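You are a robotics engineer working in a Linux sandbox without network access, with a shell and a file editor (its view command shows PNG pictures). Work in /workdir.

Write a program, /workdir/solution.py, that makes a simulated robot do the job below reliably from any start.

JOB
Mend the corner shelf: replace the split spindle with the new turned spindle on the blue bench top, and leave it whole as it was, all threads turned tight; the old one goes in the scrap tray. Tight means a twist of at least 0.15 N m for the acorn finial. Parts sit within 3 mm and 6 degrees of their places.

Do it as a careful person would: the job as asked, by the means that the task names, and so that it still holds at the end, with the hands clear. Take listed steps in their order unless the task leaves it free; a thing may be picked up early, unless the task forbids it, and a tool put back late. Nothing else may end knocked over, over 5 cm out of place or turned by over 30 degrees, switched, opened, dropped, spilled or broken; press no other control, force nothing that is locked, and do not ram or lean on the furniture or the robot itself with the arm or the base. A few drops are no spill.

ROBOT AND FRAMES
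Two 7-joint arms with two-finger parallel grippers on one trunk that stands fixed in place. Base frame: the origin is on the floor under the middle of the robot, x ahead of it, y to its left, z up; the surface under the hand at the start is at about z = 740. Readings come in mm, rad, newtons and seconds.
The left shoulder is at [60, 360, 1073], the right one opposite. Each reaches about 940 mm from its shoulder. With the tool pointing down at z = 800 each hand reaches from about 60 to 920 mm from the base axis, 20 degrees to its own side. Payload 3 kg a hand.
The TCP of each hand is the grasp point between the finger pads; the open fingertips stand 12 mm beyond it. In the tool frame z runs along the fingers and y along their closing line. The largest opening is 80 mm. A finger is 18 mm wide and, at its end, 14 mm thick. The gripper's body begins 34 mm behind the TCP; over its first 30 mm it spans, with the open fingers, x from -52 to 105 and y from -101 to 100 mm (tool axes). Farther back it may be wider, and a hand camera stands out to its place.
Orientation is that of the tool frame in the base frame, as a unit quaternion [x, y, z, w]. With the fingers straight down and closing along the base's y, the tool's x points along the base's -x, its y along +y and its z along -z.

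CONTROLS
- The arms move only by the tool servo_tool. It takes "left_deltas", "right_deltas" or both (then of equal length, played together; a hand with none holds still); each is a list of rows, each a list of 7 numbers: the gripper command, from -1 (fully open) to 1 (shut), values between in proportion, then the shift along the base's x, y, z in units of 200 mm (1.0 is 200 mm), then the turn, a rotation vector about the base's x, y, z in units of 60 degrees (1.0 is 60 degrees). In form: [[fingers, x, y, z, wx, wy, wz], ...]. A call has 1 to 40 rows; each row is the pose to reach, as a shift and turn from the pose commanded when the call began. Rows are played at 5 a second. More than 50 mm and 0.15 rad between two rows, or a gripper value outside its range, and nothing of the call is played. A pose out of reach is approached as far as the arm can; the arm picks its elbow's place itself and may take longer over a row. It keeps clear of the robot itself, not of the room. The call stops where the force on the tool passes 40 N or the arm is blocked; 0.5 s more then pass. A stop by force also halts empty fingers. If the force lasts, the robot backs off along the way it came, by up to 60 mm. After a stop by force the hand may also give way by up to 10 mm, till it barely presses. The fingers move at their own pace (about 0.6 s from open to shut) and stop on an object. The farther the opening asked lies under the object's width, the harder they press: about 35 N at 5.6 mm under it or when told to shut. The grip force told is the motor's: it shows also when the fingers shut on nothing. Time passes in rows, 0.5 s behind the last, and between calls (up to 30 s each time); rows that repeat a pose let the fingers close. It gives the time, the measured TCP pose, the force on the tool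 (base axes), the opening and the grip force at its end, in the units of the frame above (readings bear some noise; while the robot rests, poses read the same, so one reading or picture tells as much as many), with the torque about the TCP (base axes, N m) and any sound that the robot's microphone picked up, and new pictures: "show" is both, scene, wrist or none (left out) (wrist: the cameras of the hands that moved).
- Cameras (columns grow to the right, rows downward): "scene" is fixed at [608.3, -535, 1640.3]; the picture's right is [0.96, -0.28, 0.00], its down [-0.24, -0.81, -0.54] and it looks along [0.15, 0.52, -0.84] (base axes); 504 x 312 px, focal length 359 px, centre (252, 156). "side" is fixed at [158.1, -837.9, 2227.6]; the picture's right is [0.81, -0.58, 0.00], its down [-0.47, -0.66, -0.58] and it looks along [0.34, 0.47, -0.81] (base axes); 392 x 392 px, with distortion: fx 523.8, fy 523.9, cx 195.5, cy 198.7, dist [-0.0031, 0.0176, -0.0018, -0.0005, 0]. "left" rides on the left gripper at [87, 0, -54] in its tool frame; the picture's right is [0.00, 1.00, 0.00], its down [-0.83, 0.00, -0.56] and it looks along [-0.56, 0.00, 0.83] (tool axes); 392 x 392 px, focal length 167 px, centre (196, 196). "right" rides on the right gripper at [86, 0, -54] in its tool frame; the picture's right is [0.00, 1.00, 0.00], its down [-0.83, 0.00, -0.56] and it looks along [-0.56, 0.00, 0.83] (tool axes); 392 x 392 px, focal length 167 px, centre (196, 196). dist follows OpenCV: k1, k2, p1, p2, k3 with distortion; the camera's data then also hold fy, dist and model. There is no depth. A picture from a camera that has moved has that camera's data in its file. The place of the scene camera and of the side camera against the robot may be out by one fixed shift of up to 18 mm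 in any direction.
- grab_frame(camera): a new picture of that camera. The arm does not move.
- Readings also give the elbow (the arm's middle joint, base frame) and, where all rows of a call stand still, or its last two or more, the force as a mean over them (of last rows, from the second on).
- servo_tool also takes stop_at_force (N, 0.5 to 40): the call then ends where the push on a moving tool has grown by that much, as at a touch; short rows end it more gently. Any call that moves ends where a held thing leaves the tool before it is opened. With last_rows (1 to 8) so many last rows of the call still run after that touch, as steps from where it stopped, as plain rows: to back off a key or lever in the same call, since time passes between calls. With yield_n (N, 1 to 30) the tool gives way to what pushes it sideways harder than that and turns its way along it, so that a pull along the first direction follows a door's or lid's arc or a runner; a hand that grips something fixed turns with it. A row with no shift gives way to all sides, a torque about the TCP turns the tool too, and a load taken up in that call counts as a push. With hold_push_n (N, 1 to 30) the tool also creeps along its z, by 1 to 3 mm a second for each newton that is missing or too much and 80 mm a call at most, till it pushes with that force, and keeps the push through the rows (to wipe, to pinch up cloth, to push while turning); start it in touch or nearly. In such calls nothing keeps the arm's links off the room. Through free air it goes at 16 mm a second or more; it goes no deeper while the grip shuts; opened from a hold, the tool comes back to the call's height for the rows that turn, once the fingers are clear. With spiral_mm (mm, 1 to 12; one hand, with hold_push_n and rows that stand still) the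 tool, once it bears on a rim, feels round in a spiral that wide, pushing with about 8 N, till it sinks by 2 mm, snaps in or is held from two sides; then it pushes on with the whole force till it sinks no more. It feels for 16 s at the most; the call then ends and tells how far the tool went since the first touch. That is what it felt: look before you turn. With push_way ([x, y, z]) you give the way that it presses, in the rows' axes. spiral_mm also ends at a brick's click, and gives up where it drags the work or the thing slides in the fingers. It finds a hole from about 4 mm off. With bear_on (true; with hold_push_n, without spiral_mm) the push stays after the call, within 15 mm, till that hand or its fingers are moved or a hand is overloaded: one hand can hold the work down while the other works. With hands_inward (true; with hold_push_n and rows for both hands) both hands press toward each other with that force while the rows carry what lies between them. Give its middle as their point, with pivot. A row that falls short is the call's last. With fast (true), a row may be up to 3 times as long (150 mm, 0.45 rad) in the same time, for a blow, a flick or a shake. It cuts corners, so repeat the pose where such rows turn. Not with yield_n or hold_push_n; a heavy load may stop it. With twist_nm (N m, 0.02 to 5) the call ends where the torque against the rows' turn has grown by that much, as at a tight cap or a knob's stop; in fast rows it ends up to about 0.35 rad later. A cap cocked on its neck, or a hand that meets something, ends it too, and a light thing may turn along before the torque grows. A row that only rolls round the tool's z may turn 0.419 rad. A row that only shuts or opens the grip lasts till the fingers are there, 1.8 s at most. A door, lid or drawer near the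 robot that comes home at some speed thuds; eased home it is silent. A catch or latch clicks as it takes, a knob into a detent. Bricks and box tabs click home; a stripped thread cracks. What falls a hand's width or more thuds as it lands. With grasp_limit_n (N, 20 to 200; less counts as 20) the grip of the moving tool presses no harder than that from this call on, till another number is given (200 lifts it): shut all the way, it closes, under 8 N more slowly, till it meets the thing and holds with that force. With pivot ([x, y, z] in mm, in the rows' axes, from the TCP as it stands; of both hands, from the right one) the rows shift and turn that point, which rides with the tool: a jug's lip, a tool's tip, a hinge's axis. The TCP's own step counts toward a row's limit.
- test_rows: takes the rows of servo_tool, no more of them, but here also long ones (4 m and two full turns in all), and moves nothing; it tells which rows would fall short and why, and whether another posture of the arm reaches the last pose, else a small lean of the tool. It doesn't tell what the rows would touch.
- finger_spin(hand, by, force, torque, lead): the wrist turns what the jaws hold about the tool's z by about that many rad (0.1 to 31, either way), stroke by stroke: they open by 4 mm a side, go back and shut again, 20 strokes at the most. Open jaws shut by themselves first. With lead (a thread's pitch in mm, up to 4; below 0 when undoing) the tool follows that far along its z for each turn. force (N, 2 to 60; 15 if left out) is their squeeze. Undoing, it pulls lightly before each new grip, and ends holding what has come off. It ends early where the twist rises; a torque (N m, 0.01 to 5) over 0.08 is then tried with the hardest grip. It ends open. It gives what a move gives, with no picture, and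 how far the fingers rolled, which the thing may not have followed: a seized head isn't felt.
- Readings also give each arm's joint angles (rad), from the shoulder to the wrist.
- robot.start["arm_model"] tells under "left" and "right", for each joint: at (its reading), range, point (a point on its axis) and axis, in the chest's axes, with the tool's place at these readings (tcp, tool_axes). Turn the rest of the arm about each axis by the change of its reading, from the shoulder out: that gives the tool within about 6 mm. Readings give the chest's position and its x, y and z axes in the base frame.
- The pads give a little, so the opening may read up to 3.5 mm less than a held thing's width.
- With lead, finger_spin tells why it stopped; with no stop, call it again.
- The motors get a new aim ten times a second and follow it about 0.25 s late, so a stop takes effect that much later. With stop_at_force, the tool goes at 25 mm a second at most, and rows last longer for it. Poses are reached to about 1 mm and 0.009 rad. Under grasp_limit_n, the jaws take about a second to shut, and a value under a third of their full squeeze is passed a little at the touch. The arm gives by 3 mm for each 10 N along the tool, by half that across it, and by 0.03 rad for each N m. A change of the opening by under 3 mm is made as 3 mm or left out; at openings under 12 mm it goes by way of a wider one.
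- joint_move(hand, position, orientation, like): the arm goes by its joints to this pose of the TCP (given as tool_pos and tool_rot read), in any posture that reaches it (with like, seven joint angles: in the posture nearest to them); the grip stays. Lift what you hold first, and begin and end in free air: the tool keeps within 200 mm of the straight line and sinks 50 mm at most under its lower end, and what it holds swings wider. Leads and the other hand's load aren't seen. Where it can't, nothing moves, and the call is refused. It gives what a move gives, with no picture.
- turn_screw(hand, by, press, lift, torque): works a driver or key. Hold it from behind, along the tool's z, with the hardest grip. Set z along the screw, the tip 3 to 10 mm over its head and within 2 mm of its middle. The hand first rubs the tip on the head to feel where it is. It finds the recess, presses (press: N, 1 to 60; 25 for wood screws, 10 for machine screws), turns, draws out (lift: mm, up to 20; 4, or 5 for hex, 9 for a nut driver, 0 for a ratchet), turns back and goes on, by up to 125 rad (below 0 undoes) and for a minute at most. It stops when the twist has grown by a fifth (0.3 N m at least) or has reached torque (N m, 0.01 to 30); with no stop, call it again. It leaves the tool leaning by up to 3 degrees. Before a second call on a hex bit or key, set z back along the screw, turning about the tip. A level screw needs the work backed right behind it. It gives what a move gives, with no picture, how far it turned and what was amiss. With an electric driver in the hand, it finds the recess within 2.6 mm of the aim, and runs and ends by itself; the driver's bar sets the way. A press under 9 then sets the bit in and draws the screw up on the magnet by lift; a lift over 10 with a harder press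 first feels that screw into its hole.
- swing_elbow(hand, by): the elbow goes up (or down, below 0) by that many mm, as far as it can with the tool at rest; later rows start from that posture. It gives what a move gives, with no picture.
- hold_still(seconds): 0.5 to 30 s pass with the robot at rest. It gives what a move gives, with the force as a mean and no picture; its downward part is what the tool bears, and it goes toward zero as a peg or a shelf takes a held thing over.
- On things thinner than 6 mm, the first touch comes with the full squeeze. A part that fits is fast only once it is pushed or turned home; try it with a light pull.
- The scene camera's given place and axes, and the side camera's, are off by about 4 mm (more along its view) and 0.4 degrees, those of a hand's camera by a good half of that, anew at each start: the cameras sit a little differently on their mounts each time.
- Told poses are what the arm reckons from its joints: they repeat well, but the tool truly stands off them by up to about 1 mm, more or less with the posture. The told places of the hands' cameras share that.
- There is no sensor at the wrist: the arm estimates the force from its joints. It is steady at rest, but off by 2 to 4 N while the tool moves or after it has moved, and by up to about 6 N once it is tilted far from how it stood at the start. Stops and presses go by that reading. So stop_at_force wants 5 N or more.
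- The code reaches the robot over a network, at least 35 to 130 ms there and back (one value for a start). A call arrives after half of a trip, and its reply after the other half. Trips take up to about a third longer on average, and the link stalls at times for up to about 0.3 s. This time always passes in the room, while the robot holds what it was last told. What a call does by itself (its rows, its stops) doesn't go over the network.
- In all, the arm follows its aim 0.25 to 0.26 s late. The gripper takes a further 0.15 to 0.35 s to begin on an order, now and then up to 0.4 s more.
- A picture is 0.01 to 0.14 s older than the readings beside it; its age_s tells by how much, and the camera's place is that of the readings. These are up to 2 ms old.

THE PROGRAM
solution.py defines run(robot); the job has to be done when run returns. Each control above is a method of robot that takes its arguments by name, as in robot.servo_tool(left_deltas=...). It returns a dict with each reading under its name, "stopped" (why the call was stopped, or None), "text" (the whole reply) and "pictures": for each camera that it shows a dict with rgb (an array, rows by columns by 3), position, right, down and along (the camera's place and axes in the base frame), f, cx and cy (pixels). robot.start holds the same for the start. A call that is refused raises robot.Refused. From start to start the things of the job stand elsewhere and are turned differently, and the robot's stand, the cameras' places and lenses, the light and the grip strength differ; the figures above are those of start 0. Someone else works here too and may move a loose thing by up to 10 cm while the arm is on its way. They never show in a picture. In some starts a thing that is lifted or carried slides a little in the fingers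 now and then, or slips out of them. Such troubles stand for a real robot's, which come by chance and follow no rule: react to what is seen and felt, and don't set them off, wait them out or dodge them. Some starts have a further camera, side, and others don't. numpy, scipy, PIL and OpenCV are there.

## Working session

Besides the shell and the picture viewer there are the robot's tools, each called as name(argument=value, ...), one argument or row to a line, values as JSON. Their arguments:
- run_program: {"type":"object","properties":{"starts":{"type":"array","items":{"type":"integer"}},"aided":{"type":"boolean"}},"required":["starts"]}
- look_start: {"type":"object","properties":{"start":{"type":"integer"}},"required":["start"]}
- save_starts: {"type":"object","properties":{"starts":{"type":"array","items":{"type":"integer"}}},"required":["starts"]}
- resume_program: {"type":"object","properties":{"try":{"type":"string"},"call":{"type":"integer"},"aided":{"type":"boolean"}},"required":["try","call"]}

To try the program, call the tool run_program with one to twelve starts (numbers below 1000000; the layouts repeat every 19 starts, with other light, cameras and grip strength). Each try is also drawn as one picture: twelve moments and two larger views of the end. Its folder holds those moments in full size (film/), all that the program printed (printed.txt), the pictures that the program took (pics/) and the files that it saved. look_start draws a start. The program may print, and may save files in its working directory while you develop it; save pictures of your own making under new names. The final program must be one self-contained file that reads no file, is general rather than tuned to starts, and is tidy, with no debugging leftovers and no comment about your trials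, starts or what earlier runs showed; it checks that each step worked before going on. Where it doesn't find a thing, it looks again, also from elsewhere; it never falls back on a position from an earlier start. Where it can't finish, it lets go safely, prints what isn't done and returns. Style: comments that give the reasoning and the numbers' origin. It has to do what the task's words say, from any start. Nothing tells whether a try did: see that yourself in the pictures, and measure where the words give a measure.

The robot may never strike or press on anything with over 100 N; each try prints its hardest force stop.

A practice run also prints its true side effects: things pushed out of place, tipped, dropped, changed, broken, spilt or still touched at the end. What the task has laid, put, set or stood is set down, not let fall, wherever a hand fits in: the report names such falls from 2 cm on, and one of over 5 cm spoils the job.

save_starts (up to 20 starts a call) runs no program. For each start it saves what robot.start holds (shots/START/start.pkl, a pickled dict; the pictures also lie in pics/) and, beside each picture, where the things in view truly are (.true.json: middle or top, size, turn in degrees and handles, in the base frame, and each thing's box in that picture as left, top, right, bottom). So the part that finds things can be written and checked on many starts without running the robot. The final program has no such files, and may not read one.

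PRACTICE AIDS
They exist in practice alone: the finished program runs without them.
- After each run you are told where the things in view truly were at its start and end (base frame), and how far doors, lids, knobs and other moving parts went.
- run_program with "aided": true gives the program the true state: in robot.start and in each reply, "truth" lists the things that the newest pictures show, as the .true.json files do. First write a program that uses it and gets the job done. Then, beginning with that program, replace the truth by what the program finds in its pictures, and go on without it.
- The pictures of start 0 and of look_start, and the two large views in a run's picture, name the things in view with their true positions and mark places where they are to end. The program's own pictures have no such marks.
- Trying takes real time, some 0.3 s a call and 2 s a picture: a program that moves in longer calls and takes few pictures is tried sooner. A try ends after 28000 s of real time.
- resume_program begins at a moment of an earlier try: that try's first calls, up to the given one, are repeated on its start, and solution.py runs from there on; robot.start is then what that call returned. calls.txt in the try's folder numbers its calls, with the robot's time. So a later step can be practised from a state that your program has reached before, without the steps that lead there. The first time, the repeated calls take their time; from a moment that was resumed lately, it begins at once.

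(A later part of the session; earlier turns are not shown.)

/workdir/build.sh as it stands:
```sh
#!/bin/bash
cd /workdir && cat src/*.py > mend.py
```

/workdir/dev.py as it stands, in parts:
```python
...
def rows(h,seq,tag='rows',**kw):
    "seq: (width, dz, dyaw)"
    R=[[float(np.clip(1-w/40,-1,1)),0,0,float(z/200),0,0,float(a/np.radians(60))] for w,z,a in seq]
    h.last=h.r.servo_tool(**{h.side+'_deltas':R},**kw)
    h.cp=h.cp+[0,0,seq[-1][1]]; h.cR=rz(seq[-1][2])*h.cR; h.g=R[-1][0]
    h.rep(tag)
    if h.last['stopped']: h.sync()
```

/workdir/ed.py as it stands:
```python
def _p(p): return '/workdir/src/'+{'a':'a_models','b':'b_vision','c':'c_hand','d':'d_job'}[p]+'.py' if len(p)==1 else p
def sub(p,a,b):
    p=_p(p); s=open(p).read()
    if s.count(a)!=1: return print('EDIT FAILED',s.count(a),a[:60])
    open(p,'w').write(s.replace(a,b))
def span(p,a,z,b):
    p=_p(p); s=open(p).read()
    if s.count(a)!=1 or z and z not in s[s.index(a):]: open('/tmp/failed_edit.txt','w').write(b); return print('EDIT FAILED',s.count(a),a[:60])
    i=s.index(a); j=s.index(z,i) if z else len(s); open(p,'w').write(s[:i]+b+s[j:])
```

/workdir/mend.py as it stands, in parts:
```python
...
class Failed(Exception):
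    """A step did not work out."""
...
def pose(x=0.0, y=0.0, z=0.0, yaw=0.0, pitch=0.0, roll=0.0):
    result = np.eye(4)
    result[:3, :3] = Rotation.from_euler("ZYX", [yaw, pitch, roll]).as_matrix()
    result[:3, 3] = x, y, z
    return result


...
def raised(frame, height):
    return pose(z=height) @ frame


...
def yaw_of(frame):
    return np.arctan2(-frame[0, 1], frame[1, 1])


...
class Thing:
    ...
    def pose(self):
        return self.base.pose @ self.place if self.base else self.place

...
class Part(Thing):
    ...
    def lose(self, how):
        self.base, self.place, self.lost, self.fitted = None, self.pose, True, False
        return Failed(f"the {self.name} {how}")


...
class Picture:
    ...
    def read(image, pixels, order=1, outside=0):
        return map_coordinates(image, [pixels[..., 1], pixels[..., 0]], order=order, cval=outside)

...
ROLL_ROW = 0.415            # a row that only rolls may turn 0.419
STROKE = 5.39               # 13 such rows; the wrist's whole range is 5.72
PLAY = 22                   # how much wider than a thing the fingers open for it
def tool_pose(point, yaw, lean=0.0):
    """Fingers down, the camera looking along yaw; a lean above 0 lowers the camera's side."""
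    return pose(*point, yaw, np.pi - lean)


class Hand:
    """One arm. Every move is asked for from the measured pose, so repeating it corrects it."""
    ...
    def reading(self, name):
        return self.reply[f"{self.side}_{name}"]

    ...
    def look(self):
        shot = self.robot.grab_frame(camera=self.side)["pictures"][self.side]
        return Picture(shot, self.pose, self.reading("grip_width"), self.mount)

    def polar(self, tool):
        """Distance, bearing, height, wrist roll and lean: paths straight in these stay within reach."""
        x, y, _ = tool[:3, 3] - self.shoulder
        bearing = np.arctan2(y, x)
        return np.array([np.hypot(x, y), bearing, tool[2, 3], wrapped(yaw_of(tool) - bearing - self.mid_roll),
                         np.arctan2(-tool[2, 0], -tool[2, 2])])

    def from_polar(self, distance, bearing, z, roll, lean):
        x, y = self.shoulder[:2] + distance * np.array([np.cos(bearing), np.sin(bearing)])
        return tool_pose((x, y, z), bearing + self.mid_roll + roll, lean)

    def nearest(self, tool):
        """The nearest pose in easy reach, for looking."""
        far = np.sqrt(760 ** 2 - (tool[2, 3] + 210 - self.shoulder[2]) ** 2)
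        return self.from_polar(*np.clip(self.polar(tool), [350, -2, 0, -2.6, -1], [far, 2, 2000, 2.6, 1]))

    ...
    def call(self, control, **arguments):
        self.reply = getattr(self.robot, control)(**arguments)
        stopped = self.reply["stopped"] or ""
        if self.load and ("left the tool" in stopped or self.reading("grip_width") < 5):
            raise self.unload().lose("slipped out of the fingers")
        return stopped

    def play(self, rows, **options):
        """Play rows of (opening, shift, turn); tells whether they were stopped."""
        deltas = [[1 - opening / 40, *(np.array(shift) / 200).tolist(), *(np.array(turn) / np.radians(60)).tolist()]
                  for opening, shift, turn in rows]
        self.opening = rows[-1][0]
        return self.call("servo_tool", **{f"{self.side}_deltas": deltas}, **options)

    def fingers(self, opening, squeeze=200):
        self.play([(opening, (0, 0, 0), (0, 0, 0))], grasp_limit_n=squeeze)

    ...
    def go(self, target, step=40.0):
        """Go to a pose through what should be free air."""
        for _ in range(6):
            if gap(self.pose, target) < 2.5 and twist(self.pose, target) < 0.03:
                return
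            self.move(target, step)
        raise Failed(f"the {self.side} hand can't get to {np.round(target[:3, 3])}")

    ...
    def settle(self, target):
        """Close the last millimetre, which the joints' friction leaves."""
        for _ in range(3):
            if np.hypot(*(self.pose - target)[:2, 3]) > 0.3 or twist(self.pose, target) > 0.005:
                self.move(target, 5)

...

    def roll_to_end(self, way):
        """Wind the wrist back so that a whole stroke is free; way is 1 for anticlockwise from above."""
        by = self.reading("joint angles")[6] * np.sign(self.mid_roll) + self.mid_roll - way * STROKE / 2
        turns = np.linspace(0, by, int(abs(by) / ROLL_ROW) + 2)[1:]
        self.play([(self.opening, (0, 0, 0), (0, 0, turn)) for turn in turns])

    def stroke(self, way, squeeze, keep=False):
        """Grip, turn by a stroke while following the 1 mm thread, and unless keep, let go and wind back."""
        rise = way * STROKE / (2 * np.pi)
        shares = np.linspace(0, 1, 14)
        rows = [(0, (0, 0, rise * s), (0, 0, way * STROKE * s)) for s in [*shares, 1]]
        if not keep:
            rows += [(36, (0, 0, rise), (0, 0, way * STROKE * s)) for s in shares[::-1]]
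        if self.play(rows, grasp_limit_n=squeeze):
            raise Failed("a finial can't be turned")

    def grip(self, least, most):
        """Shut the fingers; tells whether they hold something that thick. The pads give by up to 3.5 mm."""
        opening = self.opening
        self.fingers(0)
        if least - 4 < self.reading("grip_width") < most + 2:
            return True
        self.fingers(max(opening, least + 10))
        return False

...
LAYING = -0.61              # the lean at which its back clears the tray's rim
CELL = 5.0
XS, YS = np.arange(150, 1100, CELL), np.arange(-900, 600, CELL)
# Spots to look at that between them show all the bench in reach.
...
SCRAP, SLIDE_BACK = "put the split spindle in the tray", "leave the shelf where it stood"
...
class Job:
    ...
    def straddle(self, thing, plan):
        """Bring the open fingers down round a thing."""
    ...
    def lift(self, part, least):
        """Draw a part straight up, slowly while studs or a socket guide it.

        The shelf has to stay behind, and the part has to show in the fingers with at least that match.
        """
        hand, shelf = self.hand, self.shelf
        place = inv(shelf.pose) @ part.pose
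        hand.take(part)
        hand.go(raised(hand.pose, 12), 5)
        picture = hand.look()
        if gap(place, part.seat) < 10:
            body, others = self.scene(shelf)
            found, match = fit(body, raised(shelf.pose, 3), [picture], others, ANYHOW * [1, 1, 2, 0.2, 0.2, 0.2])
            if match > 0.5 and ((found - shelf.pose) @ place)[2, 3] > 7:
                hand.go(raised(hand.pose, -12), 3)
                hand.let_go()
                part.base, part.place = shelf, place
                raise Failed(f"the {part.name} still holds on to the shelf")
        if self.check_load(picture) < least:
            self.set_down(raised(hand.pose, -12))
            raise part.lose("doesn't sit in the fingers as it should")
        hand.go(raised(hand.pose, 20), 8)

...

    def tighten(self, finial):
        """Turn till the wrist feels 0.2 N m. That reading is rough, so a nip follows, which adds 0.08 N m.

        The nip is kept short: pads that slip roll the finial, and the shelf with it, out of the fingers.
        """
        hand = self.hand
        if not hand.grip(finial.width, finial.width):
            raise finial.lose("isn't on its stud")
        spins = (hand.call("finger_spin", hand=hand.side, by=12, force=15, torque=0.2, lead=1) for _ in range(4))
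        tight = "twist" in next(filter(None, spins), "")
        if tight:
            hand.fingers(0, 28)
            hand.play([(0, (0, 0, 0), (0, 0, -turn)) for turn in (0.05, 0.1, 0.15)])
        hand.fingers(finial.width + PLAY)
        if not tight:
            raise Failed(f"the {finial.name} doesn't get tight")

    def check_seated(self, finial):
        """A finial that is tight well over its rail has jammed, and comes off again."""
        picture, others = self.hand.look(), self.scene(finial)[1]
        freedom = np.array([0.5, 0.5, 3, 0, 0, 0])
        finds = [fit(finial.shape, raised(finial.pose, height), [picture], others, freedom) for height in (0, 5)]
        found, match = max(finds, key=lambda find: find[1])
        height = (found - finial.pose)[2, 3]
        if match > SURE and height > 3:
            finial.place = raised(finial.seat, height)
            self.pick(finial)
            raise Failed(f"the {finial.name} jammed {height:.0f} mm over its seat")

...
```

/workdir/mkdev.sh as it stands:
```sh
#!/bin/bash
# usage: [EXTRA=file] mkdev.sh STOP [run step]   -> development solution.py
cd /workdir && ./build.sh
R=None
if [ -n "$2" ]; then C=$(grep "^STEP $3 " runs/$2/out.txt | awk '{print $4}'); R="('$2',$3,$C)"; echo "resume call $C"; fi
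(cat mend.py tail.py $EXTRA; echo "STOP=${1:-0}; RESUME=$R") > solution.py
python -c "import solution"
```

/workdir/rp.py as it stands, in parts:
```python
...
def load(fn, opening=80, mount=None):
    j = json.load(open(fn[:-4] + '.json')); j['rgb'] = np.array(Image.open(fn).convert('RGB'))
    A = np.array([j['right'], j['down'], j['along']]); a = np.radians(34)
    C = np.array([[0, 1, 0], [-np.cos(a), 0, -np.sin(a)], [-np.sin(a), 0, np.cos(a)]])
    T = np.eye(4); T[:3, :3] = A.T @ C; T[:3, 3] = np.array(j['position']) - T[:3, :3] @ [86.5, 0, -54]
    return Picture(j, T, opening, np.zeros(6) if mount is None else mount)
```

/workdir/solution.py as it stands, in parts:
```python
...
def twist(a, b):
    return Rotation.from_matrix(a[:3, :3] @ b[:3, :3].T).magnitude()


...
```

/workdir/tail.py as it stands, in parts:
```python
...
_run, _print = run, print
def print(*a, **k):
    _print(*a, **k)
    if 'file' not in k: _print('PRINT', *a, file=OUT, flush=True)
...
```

```bash
cd /workdir && python - <<'E'
from ed import *
sub('d','''            if match > 0.5 and ((found - shelf.pose) @ place)[2, 3] > 7:
''','''            if match > 0.5 and ((found - shelf.pose) @ place)[2, 3] > 9:    # one view tells height only roughly
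''')
E
./build.sh; awk 'length>120' mend.py | wc -l; cat gauge.py; grep -l GAUGE runs/*/out.txt runs/*/printed.txt; grep -h GAUGE runs/*/out.txt | cut -c1-260 | head -12
```

```text
0


# ---- measuring the finials' twist (development only)
def steps(self):
    for k in range(RESUME[1] - 1): yield "skip", None
    def gauge(f):
        hand = self.hand
        self.straddle(f, lambda: hand.from_polar(*hand.polar(raised(f.pose, f.hold))[:3], 0, 0))
        hand.fingers(0); o = []
        for k in range(9):
            hand.play([(0, (0, 0, 0), (0, 0, -0.035 * bool(k)))] * 3)
            tz = hand.reading("wrist_torque")[2]; p = hand.look()
            t = min((t for t in p.truth if 'acorn' in t['name']), key=lambda t: np.linalg.norm(p.tool[:3, 3] - t['centre']))
            s = [t for t in p.truth if 'shelf' in t['name'] and 'leaf' not in t['name']][0]
            a = np.array([-np.degrees(yaw_of(hand.pose)), s['yaw'] - t['yaw'], -s['yaw'], tz])
            if not k: a0 = a
            o.append("%.0f/%.0f/%.0f/%.2f" % tuple(a - a0))
        print(f.name, 'hand/finial/shelf deg/Nm', round(a0[3], 2), *o[1:]); hand.fingers(47)
    for f in self.finials: yield "gauge", lambda: gauge(f)
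Job.steps = steps
```

```bash
cd /workdir && grep -H "hand/finial" runs/*/printed.txt | cut -c6-230 | tail -6; cat > gauge2.py <<'E'


# ---- measuring the finials' twist after a whole try (development only)
_steps = Job.steps
def steps(self):
    yield from _steps(self)
    def gauge(f):
        hand = self.hand
        self.straddle(f, lambda: hand.from_polar(*hand.polar(raised(f.pose, f.hold))[:3], 0, 0))
        hand.fingers(0); o = []
        for k in range(8):
            hand.play([(0, (0, 0, 0), (0, 0, -0.035 * bool(k)))] * 3)
            tz = hand.reading("wrist_torque")[2]; p = hand.look()
            t = min((t for t in p.truth if 'acorn' in t['name']), key=lambda t: np.linalg.norm(p.tool[:3, 3] - t['centre']))
            s = [t for t in p.truth if 'shelf' in t['name'] and 'leaf' not in t['name']][0]
            a = np.array([-np.degrees(yaw_of(hand.pose)), s['yaw'] - t['yaw'], -s['yaw'], tz])
            if not k: a0 = a
            o.append("%.0f/%.0f/%.0f/%.2f" % tuple(a - a0))
        print(f.name[:6], hand.reading("gripper_force"), round(a0[3], 2), *o[1:]); hand.fingers(47)
    yield "room", self.make_room
    for f in self.finials: yield "gauge", lambda: gauge(f)
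    yield SLIDE_BACK, self.slide_back
Job.steps = steps
E
EXTRA=gauge2.py ./mkdev.sh 0
```

```text
038_start218/printed.txt:first finial hand/finial/shelf deg/Nm -0.07 2/0/1/0.30 4/2/1/0.26 6/3/1/0.30 8/5/1/0.17 10/5/1/0.34 12/6/1/0.23 14/6/1/0.30 16/6/1/0.23
038_start218/printed.txt:corner finial hand/finial/shelf deg/Nm -0.13 2/-1/1/0.20 3/0/1/0.21 5/0/1/0.53 8/1/1/0.32 9/1/1/0.16 12/1/1/0.24 14/1/1/0.34 15/2/1/0.24
038_start218/printed.txt:third finial hand/finial/shelf deg/Nm -0.29 2/0/0/0.18 4/0/0/0.32 6/0/1/0.16 8/0/1/0.17 10/0/1/0.27 12/0/1/0.06 14/0/1/0.22 15/0/1/0.49
039_start45/printed.txt:first finial hand/finial/shelf deg/Nm 0.08 2/1/0/0.34 4/1/0/0.22 6/2/0/0.17 8/2/0/0.18 10/2/0/0.24 12/2/0/0.17 14/2/0/0.22 16/4/0/0.49
039_start45/printed.txt:corner finial hand/finial/shelf deg/Nm 0.07 1/0/0/0.24 3/1/0/0.16 6/1/0/0.19 8/1/0/0.23 9/1/0/0.11 11/1/0/0.32 13/2/0/0.31 15/4/0/0.21
039_start45/printed.txt:third finial hand/finial/shelf deg/Nm 0.09 1/0/0/0.19 3/0/0/0.15 5/0/0/-0.02 8/0/0/0.04 9/0/0/0.05 12/1/0/0.19 13/2/0/0.29 15/4/0/0.39
```

run_program(
  starts=[416,403,409,31337],
  aided=true,
)

```text
start 416: the program ran to its end; ended at 1045 s after 537 calls; force stops 0; side effects: none; picture: runs/054_start416/film.png
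truly, at the start (base frame, mm): galleried corner shelf middle [443.0, -137.0, 793.0], turned 87.0 degrees; turned spindle middle [541.0, -195.0, 790.0], turned 87.0 degrees; turned spindle middle [615.0, -360.0, 789.0], turned -90.0 degrees; turned spindle middle [546.0, -96.0, 790.0], turned 87.0 degrees; turned spindle middle [489.0, -241.0, 790.0], turned 87.0 degrees; turned spindle middle [440.0, -239.0, 790.0], turned 87.0 degrees; turned spindle middle [391.0, -236.0, 790.0], turned 87.0 degrees; lower gallery rail middle [544.0, -143.0, 829.0], turned 87.0 degrees; upper gallery rail middle [438.0, -239.0, 829.0], turned 177.0 degrees; acorn finial middle [539.0, -244.0, 857.0], turned 87.0 degrees; acorn finial middle [549.0, -47.0, 857.0], turned 87.0 degrees; acorn finial middle [342.0, -234.0, 857.0], turned 87.0 degrees; split spindle middle [544.0, -145.0, 790.0], turned 87.0 degrees; scrap tray top [648.0, 118.0, 744.0], turned 83.0 degrees; scrap tray middle [648.0, 118.0, 757.0], turned 83.0 degrees; shelf leaflet middle [863.0, -171.0, 873.0], turned -93.0 degrees
truly, at the end (base frame, mm): galleried corner shelf middle [434.0, -135.0, 793.0], turned 87.0 degrees; turned spindle middle [531.0, -193.0, 790.0], turned 88.0 degrees; turned spindle middle [534.0, -144.0, 790.0], turned -71.0 degrees; turned spindle middle [537.0, -94.0, 790.0], turned 87.0 degrees; turned spindle middle [479.0, -239.0, 790.0], turned 87.0 degrees; turned spindle middle [430.0, -237.0, 790.0], turned 86.0 degrees; turned spindle middle [381.0, -234.0, 790.0], turned 86.0 degrees; lower gallery rail middle [534.0, -142.0, 829.0], turned 87.0 degrees; upper gallery rail middle [429.0, -236.0, 829.0], turned 177.0 degrees; acorn finial middle [529.0, -242.0, 857.0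], turned -161.0 degrees; acorn finial middle [540.0, -45.0, 857.0], turned 142.0 degrees; acorn finial middle [332.0, -231.0, 857.0], turned -110.0 degrees; split spindle middle [640.0, 125.0, 752.0], turned 61.0 degrees; scrap tray top [647.0, 119.0, 744.0], turned 83.0 degrees
first  25.7 0.1 2/0/0/0.20 4/0/0/0.18 6/0/0/0.18 8/0/0/0.08 10/1/0/0.16 12/1/0/-0.01 14/1/0/0.03
corner 25.5 -0.02 1/1/0/0.25 4/1/0/0.19 5/2/0/0.22 8/2/0/0.19 10/2/0/0.17 12/2/1/0.14 14/2/1/0.12
third  25.5 0.22 1/0/0/0.10 4/0/0/0.07 6/0/0/0.01 8/0/0/-0.02 9/0/0/0.06 11/2/0/0.20 14/3/0/-0.02
The shelf is mended.

start 403: the program ran to its end; ended at 957 s after 488 calls; force stops 0; side effects: none; picture: runs/054_start403/film.png
truly, at the start (base frame, mm): galleried corner shelf middle [654.0, -129.0, 793.0], turned 105.0 degrees; turned spindle middle [766.0, -153.0, 790.0], turned 105.0 degrees; turned spindle middle [665.0, -310.0, 789.0], turned -90.0 degrees; turned spindle middle [740.0, -58.0, 790.0], turned 105.0 degrees; turned spindle middle [731.0, -213.0, 790.0], turned 105.0 degrees; turned spindle middle [683.0, -226.0, 790.0], turned 105.0 degrees; turned spindle middle [636.0, -239.0, 790.0], turned 105.0 degrees; lower gallery rail middle [752.0, -104.0, 829.0], turned 105.0 degrees; upper gallery rail middle [681.0, -227.0, 829.0], turned -165.0 degrees; acorn finial middle [778.0, -201.0, 857.0], turned 105.0 degrees; acorn finial middle [727.0, -10.0, 857.0], turned 105.0 degrees; acorn finial middle [588.0, -252.0, 857.0], turned 105.0 degrees; split spindle middle [753.0, -105.0, 790.0], turned 105.0 degrees; scrap tray top [665.0, 280.0, 744.0], turned -90.0 degrees; scrap tray middle [665.0, 280.0, 757.0], turned -90.0 degrees
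truly, at the end (base frame, mm): galleried corner shelf middle [651.0, -126.0, 793.0], turned 104.0 degrees; turned spindle middle [761.0, -151.0, 790.0], turned 105.0 degrees; turned spindle middle [749.0, -103.0, 790.0], turned -91.0 degrees; turned spindle middle [737.0, -56.0, 790.0], turned 104.0 degrees; turned spindle middle [726.0, -211.0, 790.0], turned 104.0 degrees; turned spindle middle [678.0, -223.0, 790.0], turned 104.0 degrees; turned spindle middle [630.0, -235.0, 790.0], turned 104.0 degrees; lower gallery rail middle [749.0, -101.0, 829.0], turned 104.0 degrees; upper gallery rail middle [676.0, -223.0, 829.0], turned -166.0 degrees; acorn finial middle [773.0, -199.0, 857.0], turned 139.0 degrees; acorn finial middle [725.0, -8.0, 857.0], turned 135.0 degrees; acorn finial middle [582.0, -247.0, 857.0], turned 1.0 degrees; split spindle middle [662.0, 280.0, 752.0], turned 120.0 degrees; scrap tray top [666.0, 281.0, 744.0], turned -90.0 degrees
first  34.0 0.13 2/1/1/0.16 4/3/1/0.17 6/4/1/0.15 8/6/1/0.26 9/8/1/0.31 11/9/1/0.25 13/11/1/0.32
corner 34.5 0.03 2/2/0/0.29 4/4/0/0.22 6/4/0/0.29 8/3/1/0.27 10/4/1/0.32 12/4/1/0.09 14/4/1/0.09
third  33.8 0.09 2/1/0/0.09 4/1/0/0.15 6/1/0/0.22 8/1/0/0.19 10/1/0/0.06 12/1/0/0.06 14/3/0/0.35
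The shelf is mended.

start 409: the program ran to its end; ended at 1021 s after 505 calls; force stops 0; side effects: none; picture: runs/054_start409/film.png
truly, at the start (base frame, mm): galleried corner shelf middle [506.0, -25.0, 793.0], turned -147.0 degrees; turned spindle middle [494.0, 88.0, 790.0], turned -147.0 degrees; turned spindle middle [665.0, -310.0, 789.0], turned -90.0 degrees; turned spindle middle [412.0, 34.0, 790.0], turned -147.0 degrees; turned spindle middle [563.0, 74.0, 790.0], turned -147.0 degrees; turned spindle middle [590.0, 33.0, 790.0], turned -147.0 degrees; turned spindle middle [617.0, -8.0, 790.0], turned -147.0 degrees; lower gallery rail middle [452.0, 60.0, 829.0], turned -147.0 degrees; upper gallery rail middle [591.0, 31.0, 829.0], turned -57.0 degrees; acorn finial middle [536.0, 115.0, 857.0], turned -147.0 degrees; acorn finial middle [371.0, 7.0, 857.0], turned -147.0 degrees; acorn finial middle [643.0, -49.0, 857.0], turned -147.0 degrees; split spindle middle [453.0, 61.0, 790.0], turned -147.0 degrees; scrap tray top [809.0, 50.0, 744.0], turned 36.0 degrees; scrap tray middle [809.0, 50.0, 757.0], turned 36.0 degrees
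truly, at the end (base frame, mm): galleried corner shelf middle [501.0, -25.0, 793.0], turned -151.0 degrees; turned spindle middle [498.0, 89.0, 790.0], turned -152.0 degrees; turned spindle middle [455.0, 65.0, 790.0], turned -54.0 degrees; turned spindle middle [412.0, 41.0, 790.0], turned -151.0 degrees; turned spindle middle [565.0, 69.0, 790.0], turned -153.0 degrees; turned spindle middle [588.0, 26.0, 790.0], turned -153.0 degrees; turned spindle middle [612.0, -17.0, 790.0], turned -152.0 degrees; lower gallery rail middle [453.0, 64.0, 829.0], turned -151.0 degrees; upper gallery rail middle [590.0, 25.0, 829.0], turned -61.0 degrees; acorn finial middle [541.0, 112.0, 857.0], turned -147.0 degrees; acorn finial middle [369.0, 18.0, 857.0], turned 108.0 degrees; acorn finial middle [636.0, -60.0, 857.0], turned -159.0 degrees; split spindle middle [795.0, 43.0, 752.0], turned -60.0 degrees; scrap tray top [808.0, 50.0, 744.0], turned 36.0 degrees
first  43.4 0.08 2/2/0/0.08 3/3/0/0.16 5/5/0/0.23 7/7/0/0.27 9/9/0/0.12 11/11/0/0.30 13/13/0/0.09
corner 43.2 0.07 2/0/1/0.18 4/2/1/0.09 6/4/1/0.11 8/5/2/0.35 10/7/2/0.24 12/8/3/0.32 13/9/3/0.39
third  42.8 0.1 2/1/0/0.26 4/3/0/0.17 6/5/0/0.24 8/7/0/0.10 10/8/1/0.30 12/9/1/0.26 14/11/1/0.34
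The shelf is mended.

start 31337: the program ran to its end; ended at 987 s after 488 calls; force stops 0; side effects: none; picture: runs/054_start31337/film.png
truly, at the start (base frame, mm): galleried corner shelf middle [631.0, -159.0, 793.0], turned -176.0 degrees; turned spindle middle [676.0, -54.0, 790.0], turned -176.0 degrees; turned spindle middle [615.0, -310.0, 789.0], turned -90.0 degrees; turned spindle middle [578.0, -61.0, 790.0], turned -176.0 degrees; turned spindle middle [729.0, -100.0, 790.0], turned -176.0 degrees; turned spindle middle [732.0, -149.0, 790.0], turned -176.0 degrees; turned spindle middle [736.0, -198.0, 790.0], turned -176.0 degrees; lower gallery rail middle [625.0, -58.0, 829.0], turned -176.0 degrees; upper gallery rail middle [732.0, -151.0, 829.0], turned -86.0 degrees; acorn finial middle [725.0, -51.0, 857.0], turned -176.0 degrees; acorn finial middle [529.0, -64.0, 857.0], turned -176.0 degrees; acorn finial middle [739.0, -247.0, 857.0], turned -176.0 degrees; split spindle middle [627.0, -58.0, 790.0], turned -176.0 degrees; scrap tray top [630.0, 94.0, 744.0], turned -151.0 degrees; scrap tray middle [630.0, 94.0, 757.0], turned -151.0 degrees; shelf leaflet middle [932.0, -116.0, 873.0], turned -80.0 degrees
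truly, at the end (base frame, mm): galleried corner shelf middle [625.0, -161.0, 793.0], turned -178.0 degrees; turned spindle middle [674.0, -58.0, 790.0], turned -177.0 degrees; turned spindle middle [624.0, -60.0, 790.0], turned -63.0 degrees; turned spindle middle [575.0, -61.0, 790.0], turned -177.0 degrees; turned spindle middle [724.0, -105.0, 790.0], turned -179.0 degrees; turned spindle middle [726.0, -155.0, 790.0], turned -179.0 degrees; turned spindle middle [728.0, -204.0, 790.0], turned -178.0 degrees; lower gallery rail middle [622.0, -60.0, 829.0], turned -178.0 degrees; upper gallery rail middle [726.0, -156.0, 829.0], turned -88.0 degrees; acorn finial middle [723.0, -56.0, 857.0], turned 16.0 degrees; acorn finial middle [526.0, -63.0, 857.0], turned -152.0 degrees; acorn finial middle [730.0, -253.0, 857.0], turned -156.0 degrees; split spindle middle [625.0, 101.0, 752.0], turned -140.0 degrees; scrap tray top [631.0, 94.0, 744.0], turned -151.0 degrees
first  35.4 -0.05 1/0/0/0.14 4/0/0/0.17 5/0/0/0.12 7/1/0/0.23 9/3/0/0.30 11/5/0/0.32 13/7/0/0.26
corner 35.0 -0.03 2/2/0/0.17 4/4/0/0.10 6/6/0/0.15 8/7/1/0.10 10/8/1/0.10 12/10/1/0.29 14/12/1/0.26
third  34.6 0.0 2/1/0/0.33 4/3/0/0.24 6/5/0/0.15 7/6/0/0.39 10/7/1/0.31 11/8/1/0.28 14/8/1/0.26
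The shelf is mended.
```

```bash
cd /workdir && for s in 416 403 409 31337; do grep -m1 ": gauge" runs/054_start$s/out.txt; done; cat > gauge3.py <<'E'


# ---- twist against true angle (development only)
def run(robot):
    import pickle
    hand = Hand(robot, "right"); hand.reply = robot.hold_still(seconds=0.5)
    def truth(): return robot.grab_frame(camera="right")["truth"]
    hand.fingers(47); hand.go(raised(hand.pose, 930 - hand.pose[2, 3]), 20)
    T = robot.grab_frame(camera="scene")["truth"] + truth()
    s = [t for t in T if t['name'].startswith('galleried')][0]
    hand.go(hand.nearest(tool_pose((s['centre'][0] - 60, s['centre'][1], 1050), 0)))
    F = [t['centre'] for t in truth() if 'acorn' in t['name']]
    def angle():
        T = truth()
        t = min((t for t in T if 'acorn' in t['name']), key=lambda t: np.linalg.norm(hand.pose[:3, 3] - t['centre']))
        return [t for t in T if t['name'].startswith('galleried')][0]['yaw'] - t['yaw'], t['centre']
    out = []
    for c in F:
        tool = lambda c: hand.from_polar(*hand.polar(pose(c[0], c[1], 857.5))[:3], 0, 0)
        hand.go(raised(tool(c), 60)); a0, c = angle(); hand.go(raised(tool(c), 40), 10); hand.go(tool(c), 8); hand.settle(tool(c))
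        rec = []
        for cycle in range(4):
            hand.fingers(0)
            a = (angle()[0] - a0 + 180) % 360 - 180
            hand.play([(0, (0, 0, 0), (0, 0, t)) for t in np.linspace(0, np.radians(a + 66), 13)[1:]])
            hand.fingers(40); hand.settle(tool(angle()[1]) @ pose(yaw=-0.4)); hand.fingers(0)
            tz, marks = [], [(-1, (angle()[0] - a0 + 180) % 360 - 180)]
            for k in range(24):
                hand.play([(0, (0, 0, 0), (0, 0, -np.radians(3)))] * 3)
                tz.append(hand.reading("wrist_torque")[2])
                if k % 4 == 3: marks.append((k, (angle()[0] - a0 + 180) % 360 - 180))
            rec += list(zip(np.interp(range(24), *zip(*marks)), tz))
        out.append(np.array(rec)); pickle.dump(out, open('twist.pkl', 'wb'))
        r = out[-1]
        print(' '.join(f"{lo+5}:{r[(r[:,0]>=lo)&(r[:,0]<lo+10),1].mean():.2f}" for lo in range(-65, 5, 10)))
        hand.fingers(47); hand.go(raised(hand.pose, 70), 15)
E
cat mend.py gauge3.py > solution.py; python -c "import solution"
```

```text
STEP 18 call 444 real 888: gauge
STEP 18 call 411 real 845: gauge
STEP 18 call 422 real 859: gauge
STEP 18 call 405 real 854: gauge
```

resume_program(
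  try="054_start31337",
  call=405,
  aided=true,
)

```text
start 31337: the program ran to its end; ended at 1395 s after 505 calls; force stops 0; side effects: none; picture: runs/055_start31337/film.png
truly, at the start (base frame, mm): galleried corner shelf middle [631.0, -159.0, 793.0], turned -176.0 degrees; turned spindle middle [676.0, -54.0, 790.0], turned -176.0 degrees; turned spindle middle [615.0, -310.0, 789.0], turned -90.0 degrees; turned spindle middle [578.0, -61.0, 790.0], turned -176.0 degrees; turned spindle middle [729.0, -100.0, 790.0], turned -176.0 degrees; turned spindle middle [732.0, -149.0, 790.0], turned -176.0 degrees; turned spindle middle [736.0, -198.0, 790.0], turned -176.0 degrees; lower gallery rail middle [625.0, -58.0, 829.0], turned -176.0 degrees; upper gallery rail middle [732.0, -151.0, 829.0], turned -86.0 degrees; acorn finial middle [725.0, -51.0, 857.0], turned -176.0 degrees; acorn finial middle [529.0, -64.0, 857.0], turned -176.0 degrees; acorn finial middle [739.0, -247.0, 857.0], turned -176.0 degrees; split spindle middle [627.0, -58.0, 790.0], turned -176.0 degrees; scrap tray top [630.0, 94.0, 744.0], turned -151.0 degrees; scrap tray middle [630.0, 94.0, 757.0], turned -151.0 degrees; shelf leaflet middle [932.0, -116.0, 873.0], turned -80.0 degrees
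truly, at the end (base frame, mm): galleried corner shelf middle [628.0, -159.0, 793.0], turned -176.0 degrees; turned spindle middle [672.0, -54.0, 790.0], turned -175.0 degrees; turned spindle middle [623.0, -58.0, 790.0], turned -61.0 degrees; turned spindle middle [575.0, -61.0, 790.0], turned -175.0 degrees; turned spindle middle [725.0, -100.0, 790.0], turned -177.0 degrees; turned spindle middle [728.0, -149.0, 790.0], turned -177.0 degrees; turned spindle middle [732.0, -198.0, 790.0], turned -176.0 degrees; lower gallery rail middle [621.0, -58.0, 829.0], turned -176.0 degrees; upper gallery rail middle [729.0, -151.0, 829.0], turned -86.0 degrees; acorn finial middle [722.0, -51.0, 857.0], turned 25.0 degrees; acorn finial middle [525.0, -64.0, 857.0], turned -137.0 degrees; acorn finial middle [735.0, -247.0, 857.0], turned -158.0 degrees; split spindle middle [625.0, 101.0, 752.0], turned -140.0 degrees; scrap tray top [631.0, 94.0, 744.0], turned -151.0 degrees; shelf leaflet middle [932.0, -116.0, 873.0], turned -80.0 degrees; scrap tray middle [631.0, 94.0, 757.0], turned -151.0 degrees
-60:-0.11 -50:-0.07 -40:-0.06 -30:-0.07 -20:-0.04 -10:-0.01 0:0.15
-60:-0.02 -50:-0.05 -40:-0.05 -30:-0.02 -20:-0.03 -10:0.07 0:0.09
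-60:-0.03 -50:-0.03 -40:-0.06 -30:-0.09 -20:-0.04 -10:0.06 0:0.19
```

```bash
cd /workdir && cp final_v3.py solution.py && cat > t31.py <<'E'
import pickle,sys,numpy as np,cv2
from scipy.optimize import least_squares
R=[r for run in sys.argv[1:] for r in pickle.load(open(f'runs/{run}/twist.pkl','rb'))]
im=np.full((330*((len(R)+2)//3),1200,3),255,np.uint8)
for i,r in enumerate(R):
    f=lambda v,a: v[0]+v[1]*np.maximum(0,a-v[2])
    v=min((least_squares(lambda v:f(v,r[:,0])-r[:,1],[0,0.01,c]) for c in (-30,-20,-10,-5)),key=lambda s:s.cost).x
    print('base %.3f slope %.4f/deg contact %.1f deg twist at 0: %.3f, max angle %.0f, rms %.3f'%(*v,-v[1]*v[2],r[:,0].max(),np.std(f(v,r[:,0])-r[:,1])))
    P=lambda a,t:(int(400*(i%3)+300+4*a),int(330*(i//3)+220-400*t))
    for t in (-.2,-.1,0,.1,.2,.3,.4): cv2.line(im,P(-70,t),P(20,t),(200,200,200) if t else (0,0,0))
    cv2.line(im,P(0,-.25),P(0,.5),(0,0,0))
    for a,t in r: cv2.circle(im,P(a,t),2,(200,0,0),-1)
    cv2.polylines(im,[np.array([P(a,f(v,a)) for a in (-70,v[2],15)])],False,(0,0,255))
cv2.imwrite('pics/m1.png',im)
E
python t31.py 055_start31337
```

```text
base -0.067 slope 0.0171/deg contact -13.0 deg twist at 0: 0.222, max angle 5, rms 0.080
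base -0.042 slope 0.0044/deg contact -31.2 deg twist at 0: 0.137, max angle 3, rms 0.075
base -0.057 slope 0.0111/deg contact -21.6 deg twist at 0: 0.240, max angle 11, rms 0.072
```

View /workdir/pics/m1.png

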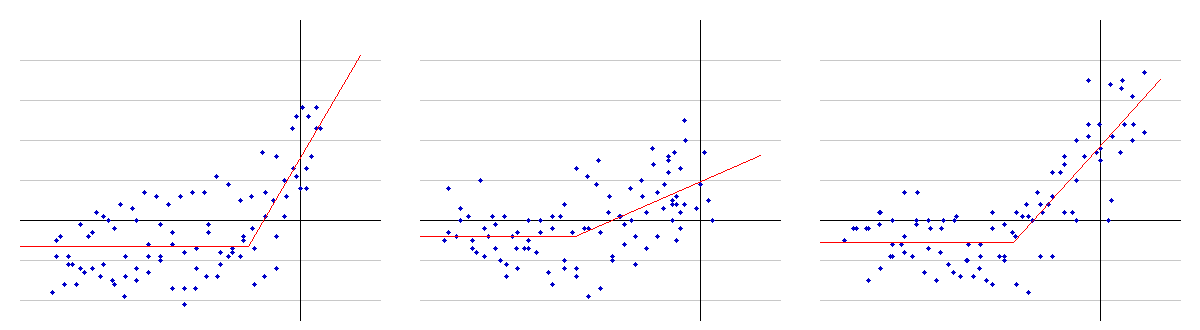

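```bash
cd /workdir && python - <<'E'
s=open('gauge3.py').read()
a=s.index("        rec = []"); b=s.index("        hand.fingers(47); hand.go(raised(hand.pose, 70), 15)")
new='''        rec, rows = [], []
        A = lambda: (angle()[0] - a0 + 180) % 360 - 180
        def stand(roll):
            hand.fingers(44); c = angle()[1]
            t = hand.from_polar(*hand.polar(pose(c[0], c[1], 859))[:3], roll, 0); hand.go(t); hand.settle(t)
        def loosen(to):
            stand(rng.uniform(-2, 0)); hand.fingers(0)
            hand.play([(0, (0, 0, 0), (0, 0, t)) for t in np.linspace(0, np.radians(A() + to), 13)[1:]])
        for cycle in range(5):
            loosen(50); stand(rng.uniform(-1, 2.4)); hand.fingers(0)
            tz, marks = [], [(-1, A())]
            for k in range(20):
                hand.play([(0, (0, 0, 0), (0, 0, -np.radians(3.3)))] * 2)
                tz.append(hand.reading("wrist_torque")[2])
                if k in (9, 14, 19): marks.append((k, A()))
            rec += list(zip(np.interp(range(20), *zip(*marks)), tz))
            loosen(rng.uniform(70, 120)); stand(STROKE / 2)
            why = hand.call("finger_spin", hand="right", by=12, force=15, torque=0.2, lead=1)
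            row = [A()]; roll = hand.polar(hand.pose)[3]; c0 = np.array(angle()[1])
            for nip in range(3):
                if nip:
                    way = -np.sign(hand.polar(hand.pose)[3])
                    hand.play([(40, (0, 0, 0), (0, 0, way * t)) for t in [0, *np.linspace(0, 1.6, 5)]])
                hand.fingers(0, 28)
                hand.play([(0, (0, 0, 0), (0, 0, -turn)) for turn in (0.05, 0.1, 0.15)])
                row.append(A())
            rows.append("%.0f/%.0f/%.0f/%.0f(%.0fmm)" % (*row, np.linalg.norm(angle()[1] - c0)))
        out.append(np.array(rec)); pickle.dump(out, open('twist.pkl', 'wb'))
        print(*rows)
'''
open('gauge4.py','w').write((s[:a]+new+s[b:]).replace("    out = []","    out = []; rng = np.random.default_rng(1)")+"    print(why)\n")
E
cat mend.py gauge4.py > solution.py; python -c "import solution"
```

```text
(no output)
```

resume_program(
  try="054_start31337",
  call=405,
  aided=true,
)

```text
start 31337: the program ran to its end; ended at 2227 s after 1050 calls; force stops 0; side effects: none; picture: runs/056_start31337/film.png
truly, at the start (base frame, mm): galleried corner shelf middle [631.0, -159.0, 793.0], turned -176.0 degrees; turned spindle middle [676.0, -54.0, 790.0], turned -176.0 degrees; turned spindle middle [615.0, -310.0, 789.0], turned -90.0 degrees; turned spindle middle [578.0, -61.0, 790.0], turned -176.0 degrees; turned spindle middle [729.0, -100.0, 790.0], turned -176.0 degrees; turned spindle middle [732.0, -149.0, 790.0], turned -176.0 degrees; turned spindle middle [736.0, -198.0, 790.0], turned -176.0 degrees; lower gallery rail middle [625.0, -58.0, 829.0], turned -176.0 degrees; upper gallery rail middle [732.0, -151.0, 829.0], turned -86.0 degrees; acorn finial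 middle [725.0, -51.0, 857.0], turned -176.0 degrees; acorn finial middle [529.0, -64.0, 857.0], turned -176.0 degrees; acorn finial middle [739.0, -247.0, 857.0], turned -176.0 degrees; split spindle middle [627.0, -58.0, 790.0], turned -176.0 degrees; scrap tray top [630.0, 94.0, 744.0], turned -151.0 degrees; scrap tray middle [630.0, 94.0, 757.0], turned -151.0 degrees; shelf leaflet middle [932.0, -116.0, 873.0], turned -80.0 degrees
truly, at the end (base frame, mm): galleried corner shelf middle [620.0, -154.0, 793.0], turned -179.0 degrees; turned spindle middle [670.0, -52.0, 790.0], turned -178.0 degrees; turned spindle middle [620.0, -53.0, 790.0], turned -64.0 degrees; turned spindle middle [571.0, -54.0, 790.0], turned -178.0 degrees; turned spindle middle [720.0, -100.0, 790.0], turned -180.0 degrees; turned spindle middle [721.0, -149.0, 790.0], turned 180.0 degrees; turned spindle middle [722.0, -198.0, 790.0], turned -179.0 degrees; lower gallery rail middle [618.0, -53.0, 829.0], turned -179.0 degrees; upper gallery rail middle [721.0, -151.0, 829.0], turned -89.0 degrees; acorn finial middle [719.0, -50.0, 857.0], turned 20.0 degrees; acorn finial middle [522.0, -55.0, 857.0], turned -145.0 degrees; acorn finial middle [723.0, -247.0, 857.0], turned -155.0 degrees; split spindle middle [625.0, 101.0, 752.0], turned -140.0 degrees; scrap tray top [631.0, 94.0, 744.0], turned -151.0 degrees; shelf leaflet middle [932.0, -116.0, 873.0], turned -80.0 degrees; scrap tray middle [631.0, 94.0, 757.0], turned -151.0 degrees
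-10/-3/5/6(1mm) -3/2/7/7(0mm) -4/2/5/6(0mm) 0/5/5/5(0mm) -4/2/7/7(1mm)
-12/-6/1/1(0mm) -10/-5/-1/0(0mm) -6/-1/-1/0(1mm) -10/-4/1/1(0mm) -13/-7/0/1(1mm)
-1/5/9/9(0mm) -7/0/7/10(1mm) -1/4/8/7(0mm) -2/3/4/4(1mm) -8/-3/-1/5(0mm)
the twist at the wrist rose to the torque asked for
```

```bash
cd /workdir && cp final_v3.py solution.py && python t31.py 056_start31337 && cat > t32.py <<'E'
import pickle,sys,numpy as np
from scipy.optimize import least_squares
R=[pickle.load(open(f'runs/{run}/twist.pkl','rb')) for run in sys.argv[1:]]
n=len(R)
def res(v): return np.concatenate([v[4+3*j+i]+v[0]*np.maximum(0,r[:,0]-v[1+i])-r[:,1] for j,rr in enumerate(R) for i,r in enumerate(rr)])
s=min((least_squares(res,[0.01,c,c,c]+[0]*3*n) for c in (-30,-25,-20,-15,-10)),key=lambda s:s.cost); v=s.x
print('slope',v[0].round(4),'contact',v[1:4].round(1),'twist at 0',(-v[0]*v[1:4]).round(3))
E
python t32.py 056_start31337; python t32.py 055_start31337 056_start31337
```

```text
base 0.001 slope 0.0053/deg contact -25.6 deg twist at 0: 0.136, max angle 13, rms 0.094
base -0.101 slope 0.0087/deg contact -33.5 deg twist at 0: 0.293, max angle 8, rms 0.089
base -0.129 slope 0.0110/deg contact -20.4 deg twist at 0: 0.225, max angle 13, rms 0.093
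slope 0.0087 contact [-15.5 -33.5 -24.6] twist at 0 [0.134 0.291 0.213]
slope 0.009 contact [-19.  -24.7 -24.6] twist at 0 [0.171 0.222 0.221]
```

```bash
cd /workdir && sed -n 1,22p dev.py | cut -c1-160; python - <<'E'
import pickle,glob,numpy as np
for d in sorted(glob.glob('runs/05[14]*/log.pkl')):
    L=[]
    with open(d,'rb') as f:
        while True:
            try: x=pickle.load(f)
            except Exception: break
            x[2].pop('pictures',None); L.append(x)
    o=[]
    for i,(n,k,v) in enumerate(L):
        if k.get('grasp_limit_n')==28:
            o.append('/'.join('%.2f'%L[j][2]['right_wrist_torque'][2] for j in range(i-1,i+3))+' g%.0f'%L[i+1][2]['right_gripper_force'])
    print(d[5:-8],' | '.join(o))
E
```

```text
import numpy as np, os, pickle, time
from scipy.spatial.transform import Rotation as Rot
np.set_printoptions(precision=2,suppress=True,linewidth=200)
DOWN=Rot.from_quat([0,1,0,0])
def rz(a): return Rot.from_euler('z',a)
def down(a): return rz(a)*DOWN
STD=('clock','left_','right_','chest','right joints','left joints')
def extra(r): return ' | '.join(l for l in r['text'].split('\n') if not l.startswith(STD))
class H:
    def __init__(s,robot,side):
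        s.r=robot;s.side=side;s.last=robot.start
        if side+'_tool_pos' not in s.last: s.last=robot.hold_still(seconds=0.5)
        s.g=1 if s.last[side+'_gripper_force']>3 else max(-1,1-s.w/40)
        s.sync()
    def sync(s): s.cp=s.p; s.cR=s.R
    @property
    def p(s): return np.array(s.last[s.side+'_tool_pos'])
    @property
    def w(s): return s.last[s.side+'_grip_width']
    @property
    def R(s): return Rot.from_quat(s.last[s.side+'_tool_rot'])
    @property
051_start304 0.01/0.06/0.35/0.04 g26 | 0.08/0.11/0.57/0.13 g27 | -0.06/0.00/0.28/0.05 g26
051_start311 0.09/0.04/0.31/0.00 g27 | 0.09/0.08/0.21/0.03 g28 | 0.08/0.07/0.38/0.19 g28
051_start313 0.09/0.06/0.14/-0.11 g25 | 0.04/0.12/0.20/0.01 g25 | 0.06/0.13/0.27/-0.05 g26
051_start317 -0.09/-0.08/0.14/-0.13 g27 | -0.25/-0.24/0.30/-0.17 g26 | -0.14/-0.20/0.18/-0.10 g27
054_start31337 0.07/0.06/0.23/0.02 g26 | 0.05/0.05/0.13/-0.14 g28 | -0.01/0.06/0.35/0.05 g28
054_start403 -0.07/-0.10/0.37/0.06 g26 | 0.02/-0.02/0.39/0.07 g26 | -0.06/-0.10/0.29/-0.06 g26
054_start409 0.00/-0.02/0.34/0.14 g26 | 0.04/0.08/0.44/0.13 g25 | -0.05/-0.06/0.41/0.06 g25
054_start416 0.00/-0.03/0.34/-0.04 g26 | 0.15/0.20/0.44/0.15 g25 | -0.04/-0.13/0.30/-0.03 g26
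```

```bash
cd /workdir && python - <<'E'
from ed import *
s=open('src/d_job.py').read()
a=s.index("    def tighten(self, finial):"); b=s.index("    def check_seated(")
s=s[:a]+'''    def tighten(self, finial):
        """Turn till the wrist feels 0.2 N m. That reading may be 0.1 N m out, so three nips follow."""
        hand = self.hand
        if not hand.grip(finial.width, finial.width):
            raise finial.lose("isn't on its stud")
        for _ in range(4):
            if hand.call("finger_spin", hand=hand.side, by=12, force=15, torque=0.2, lead=1):
                break
        hand.fingers(finial.width + PLAY)
        if np.mean([hand.nip() for _ in range(3)]) < TIGHT:
            raise Failed(f"the {finial.name} doesn't get tight")

'''+s[b:]
s=s.replace('''CELL = 5.0
''','''TIGHT = 0.15                # N m, as the job asks
CELL = 5.0
''',1)
open('src/d_job.py','w').write(s)
s=open('src/c_hand.py').read()
a=s.index("    def roll_to_end(self, way):"); b=s.index("    def stroke(")
s=s[:a]+'''    def roll(self, by):
        turns = np.linspace(0, by, int(abs(by) / ROLL_ROW) + 2)[1:]
        self.play([(self.opening, (0, 0, 0), (0, 0, turn)) for turn in turns])

    def unwinding(self):
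        """The roll that would bring the wrist to the middle of its range."""
        return self.reading("joint angles")[6] * np.sign(self.mid_roll) + self.mid_roll

    def roll_to_end(self, way):
        """Wind the wrist back so that a whole stroke is free; way is 1 for anticlockwise from above."""
        self.roll(self.unwinding() - way * STROKE / 2)

'''+s[b:]
s=s.replace('''    def grip(self, least, most):''','''    def nip(self):
        """Tighten by some 0.06 N m; gives the twist, as the fall in the wrist's reading when the fingers open.

        At this squeeze the pads slip at about 0.25 N m, which spares the thread. Slipping pads roll a thing
        out from between them, so the turn is short, and each grip lies across the one before.
        """
        opening = self.opening
        self.roll(np.copysign(np.pi / 2, self.unwinding()))
        self.fingers(0, 28)
        self.play([(0, (0, 0, 0), (0, 0, -turn)) for turn in (0.05, 0.1, 0.15)])
        held = self.reading("wrist_torque")[2]
        self.fingers(opening)
        return held - self.reading("wrist_torque")[2]

    def grip(self, least, most):''',1)
open('src/c_hand.py','w').write(s)
E
cat > niplog.py <<'E'


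_nip = Hand.nip
def nip(self):
    def angle():
        T = self.robot.grab_frame(camera="right")["truth"]
        t = min((t for t in T if 'acorn' in t['name']), key=lambda t: np.linalg.norm(self.pose[:3, 3] - t['centre']))
        return np.r_[[t for t in T if t['name'].startswith('galleried')][0]['yaw'] - t['yaw'], t['centre'][:2]]
    a = angle(); t = _nip(self); d = angle() - a
    _print("%.2f/%+.0f/%.0f" % (t, (d[0] + 180) % 360 - 180, np.hypot(*d[1:])), end=' ')
    return t
Hand.nip = nip
E
EXTRA=niplog.py ./mkdev.sh 0; awk 'length>120' mend.py | wc -l; grep -n "\.roll\b\|roll =" mend.py | head
```

```text
0
94:                     for a, b in zip(corners, np.roll(corners, -1, axis=0))])
319:            side = (self.project(np.roll(outline, -1, axis=0)) - self.project(outline))[sides]
501:    roll = chance.choice((0, np.pi / 2), count)
575:        self.mid_roll = 0.785 * mirror      # the yaw off the arm's direction with the wrist mid-range
715:        self.roll(self.unwinding() - way * STROKE / 2)
734:        self.roll(np.copysign(np.pi / 2, self.unwinding()))
1103:        roll = abs(hand.polar(tool)[3] - hand.polar(hand.pose)[3])
```

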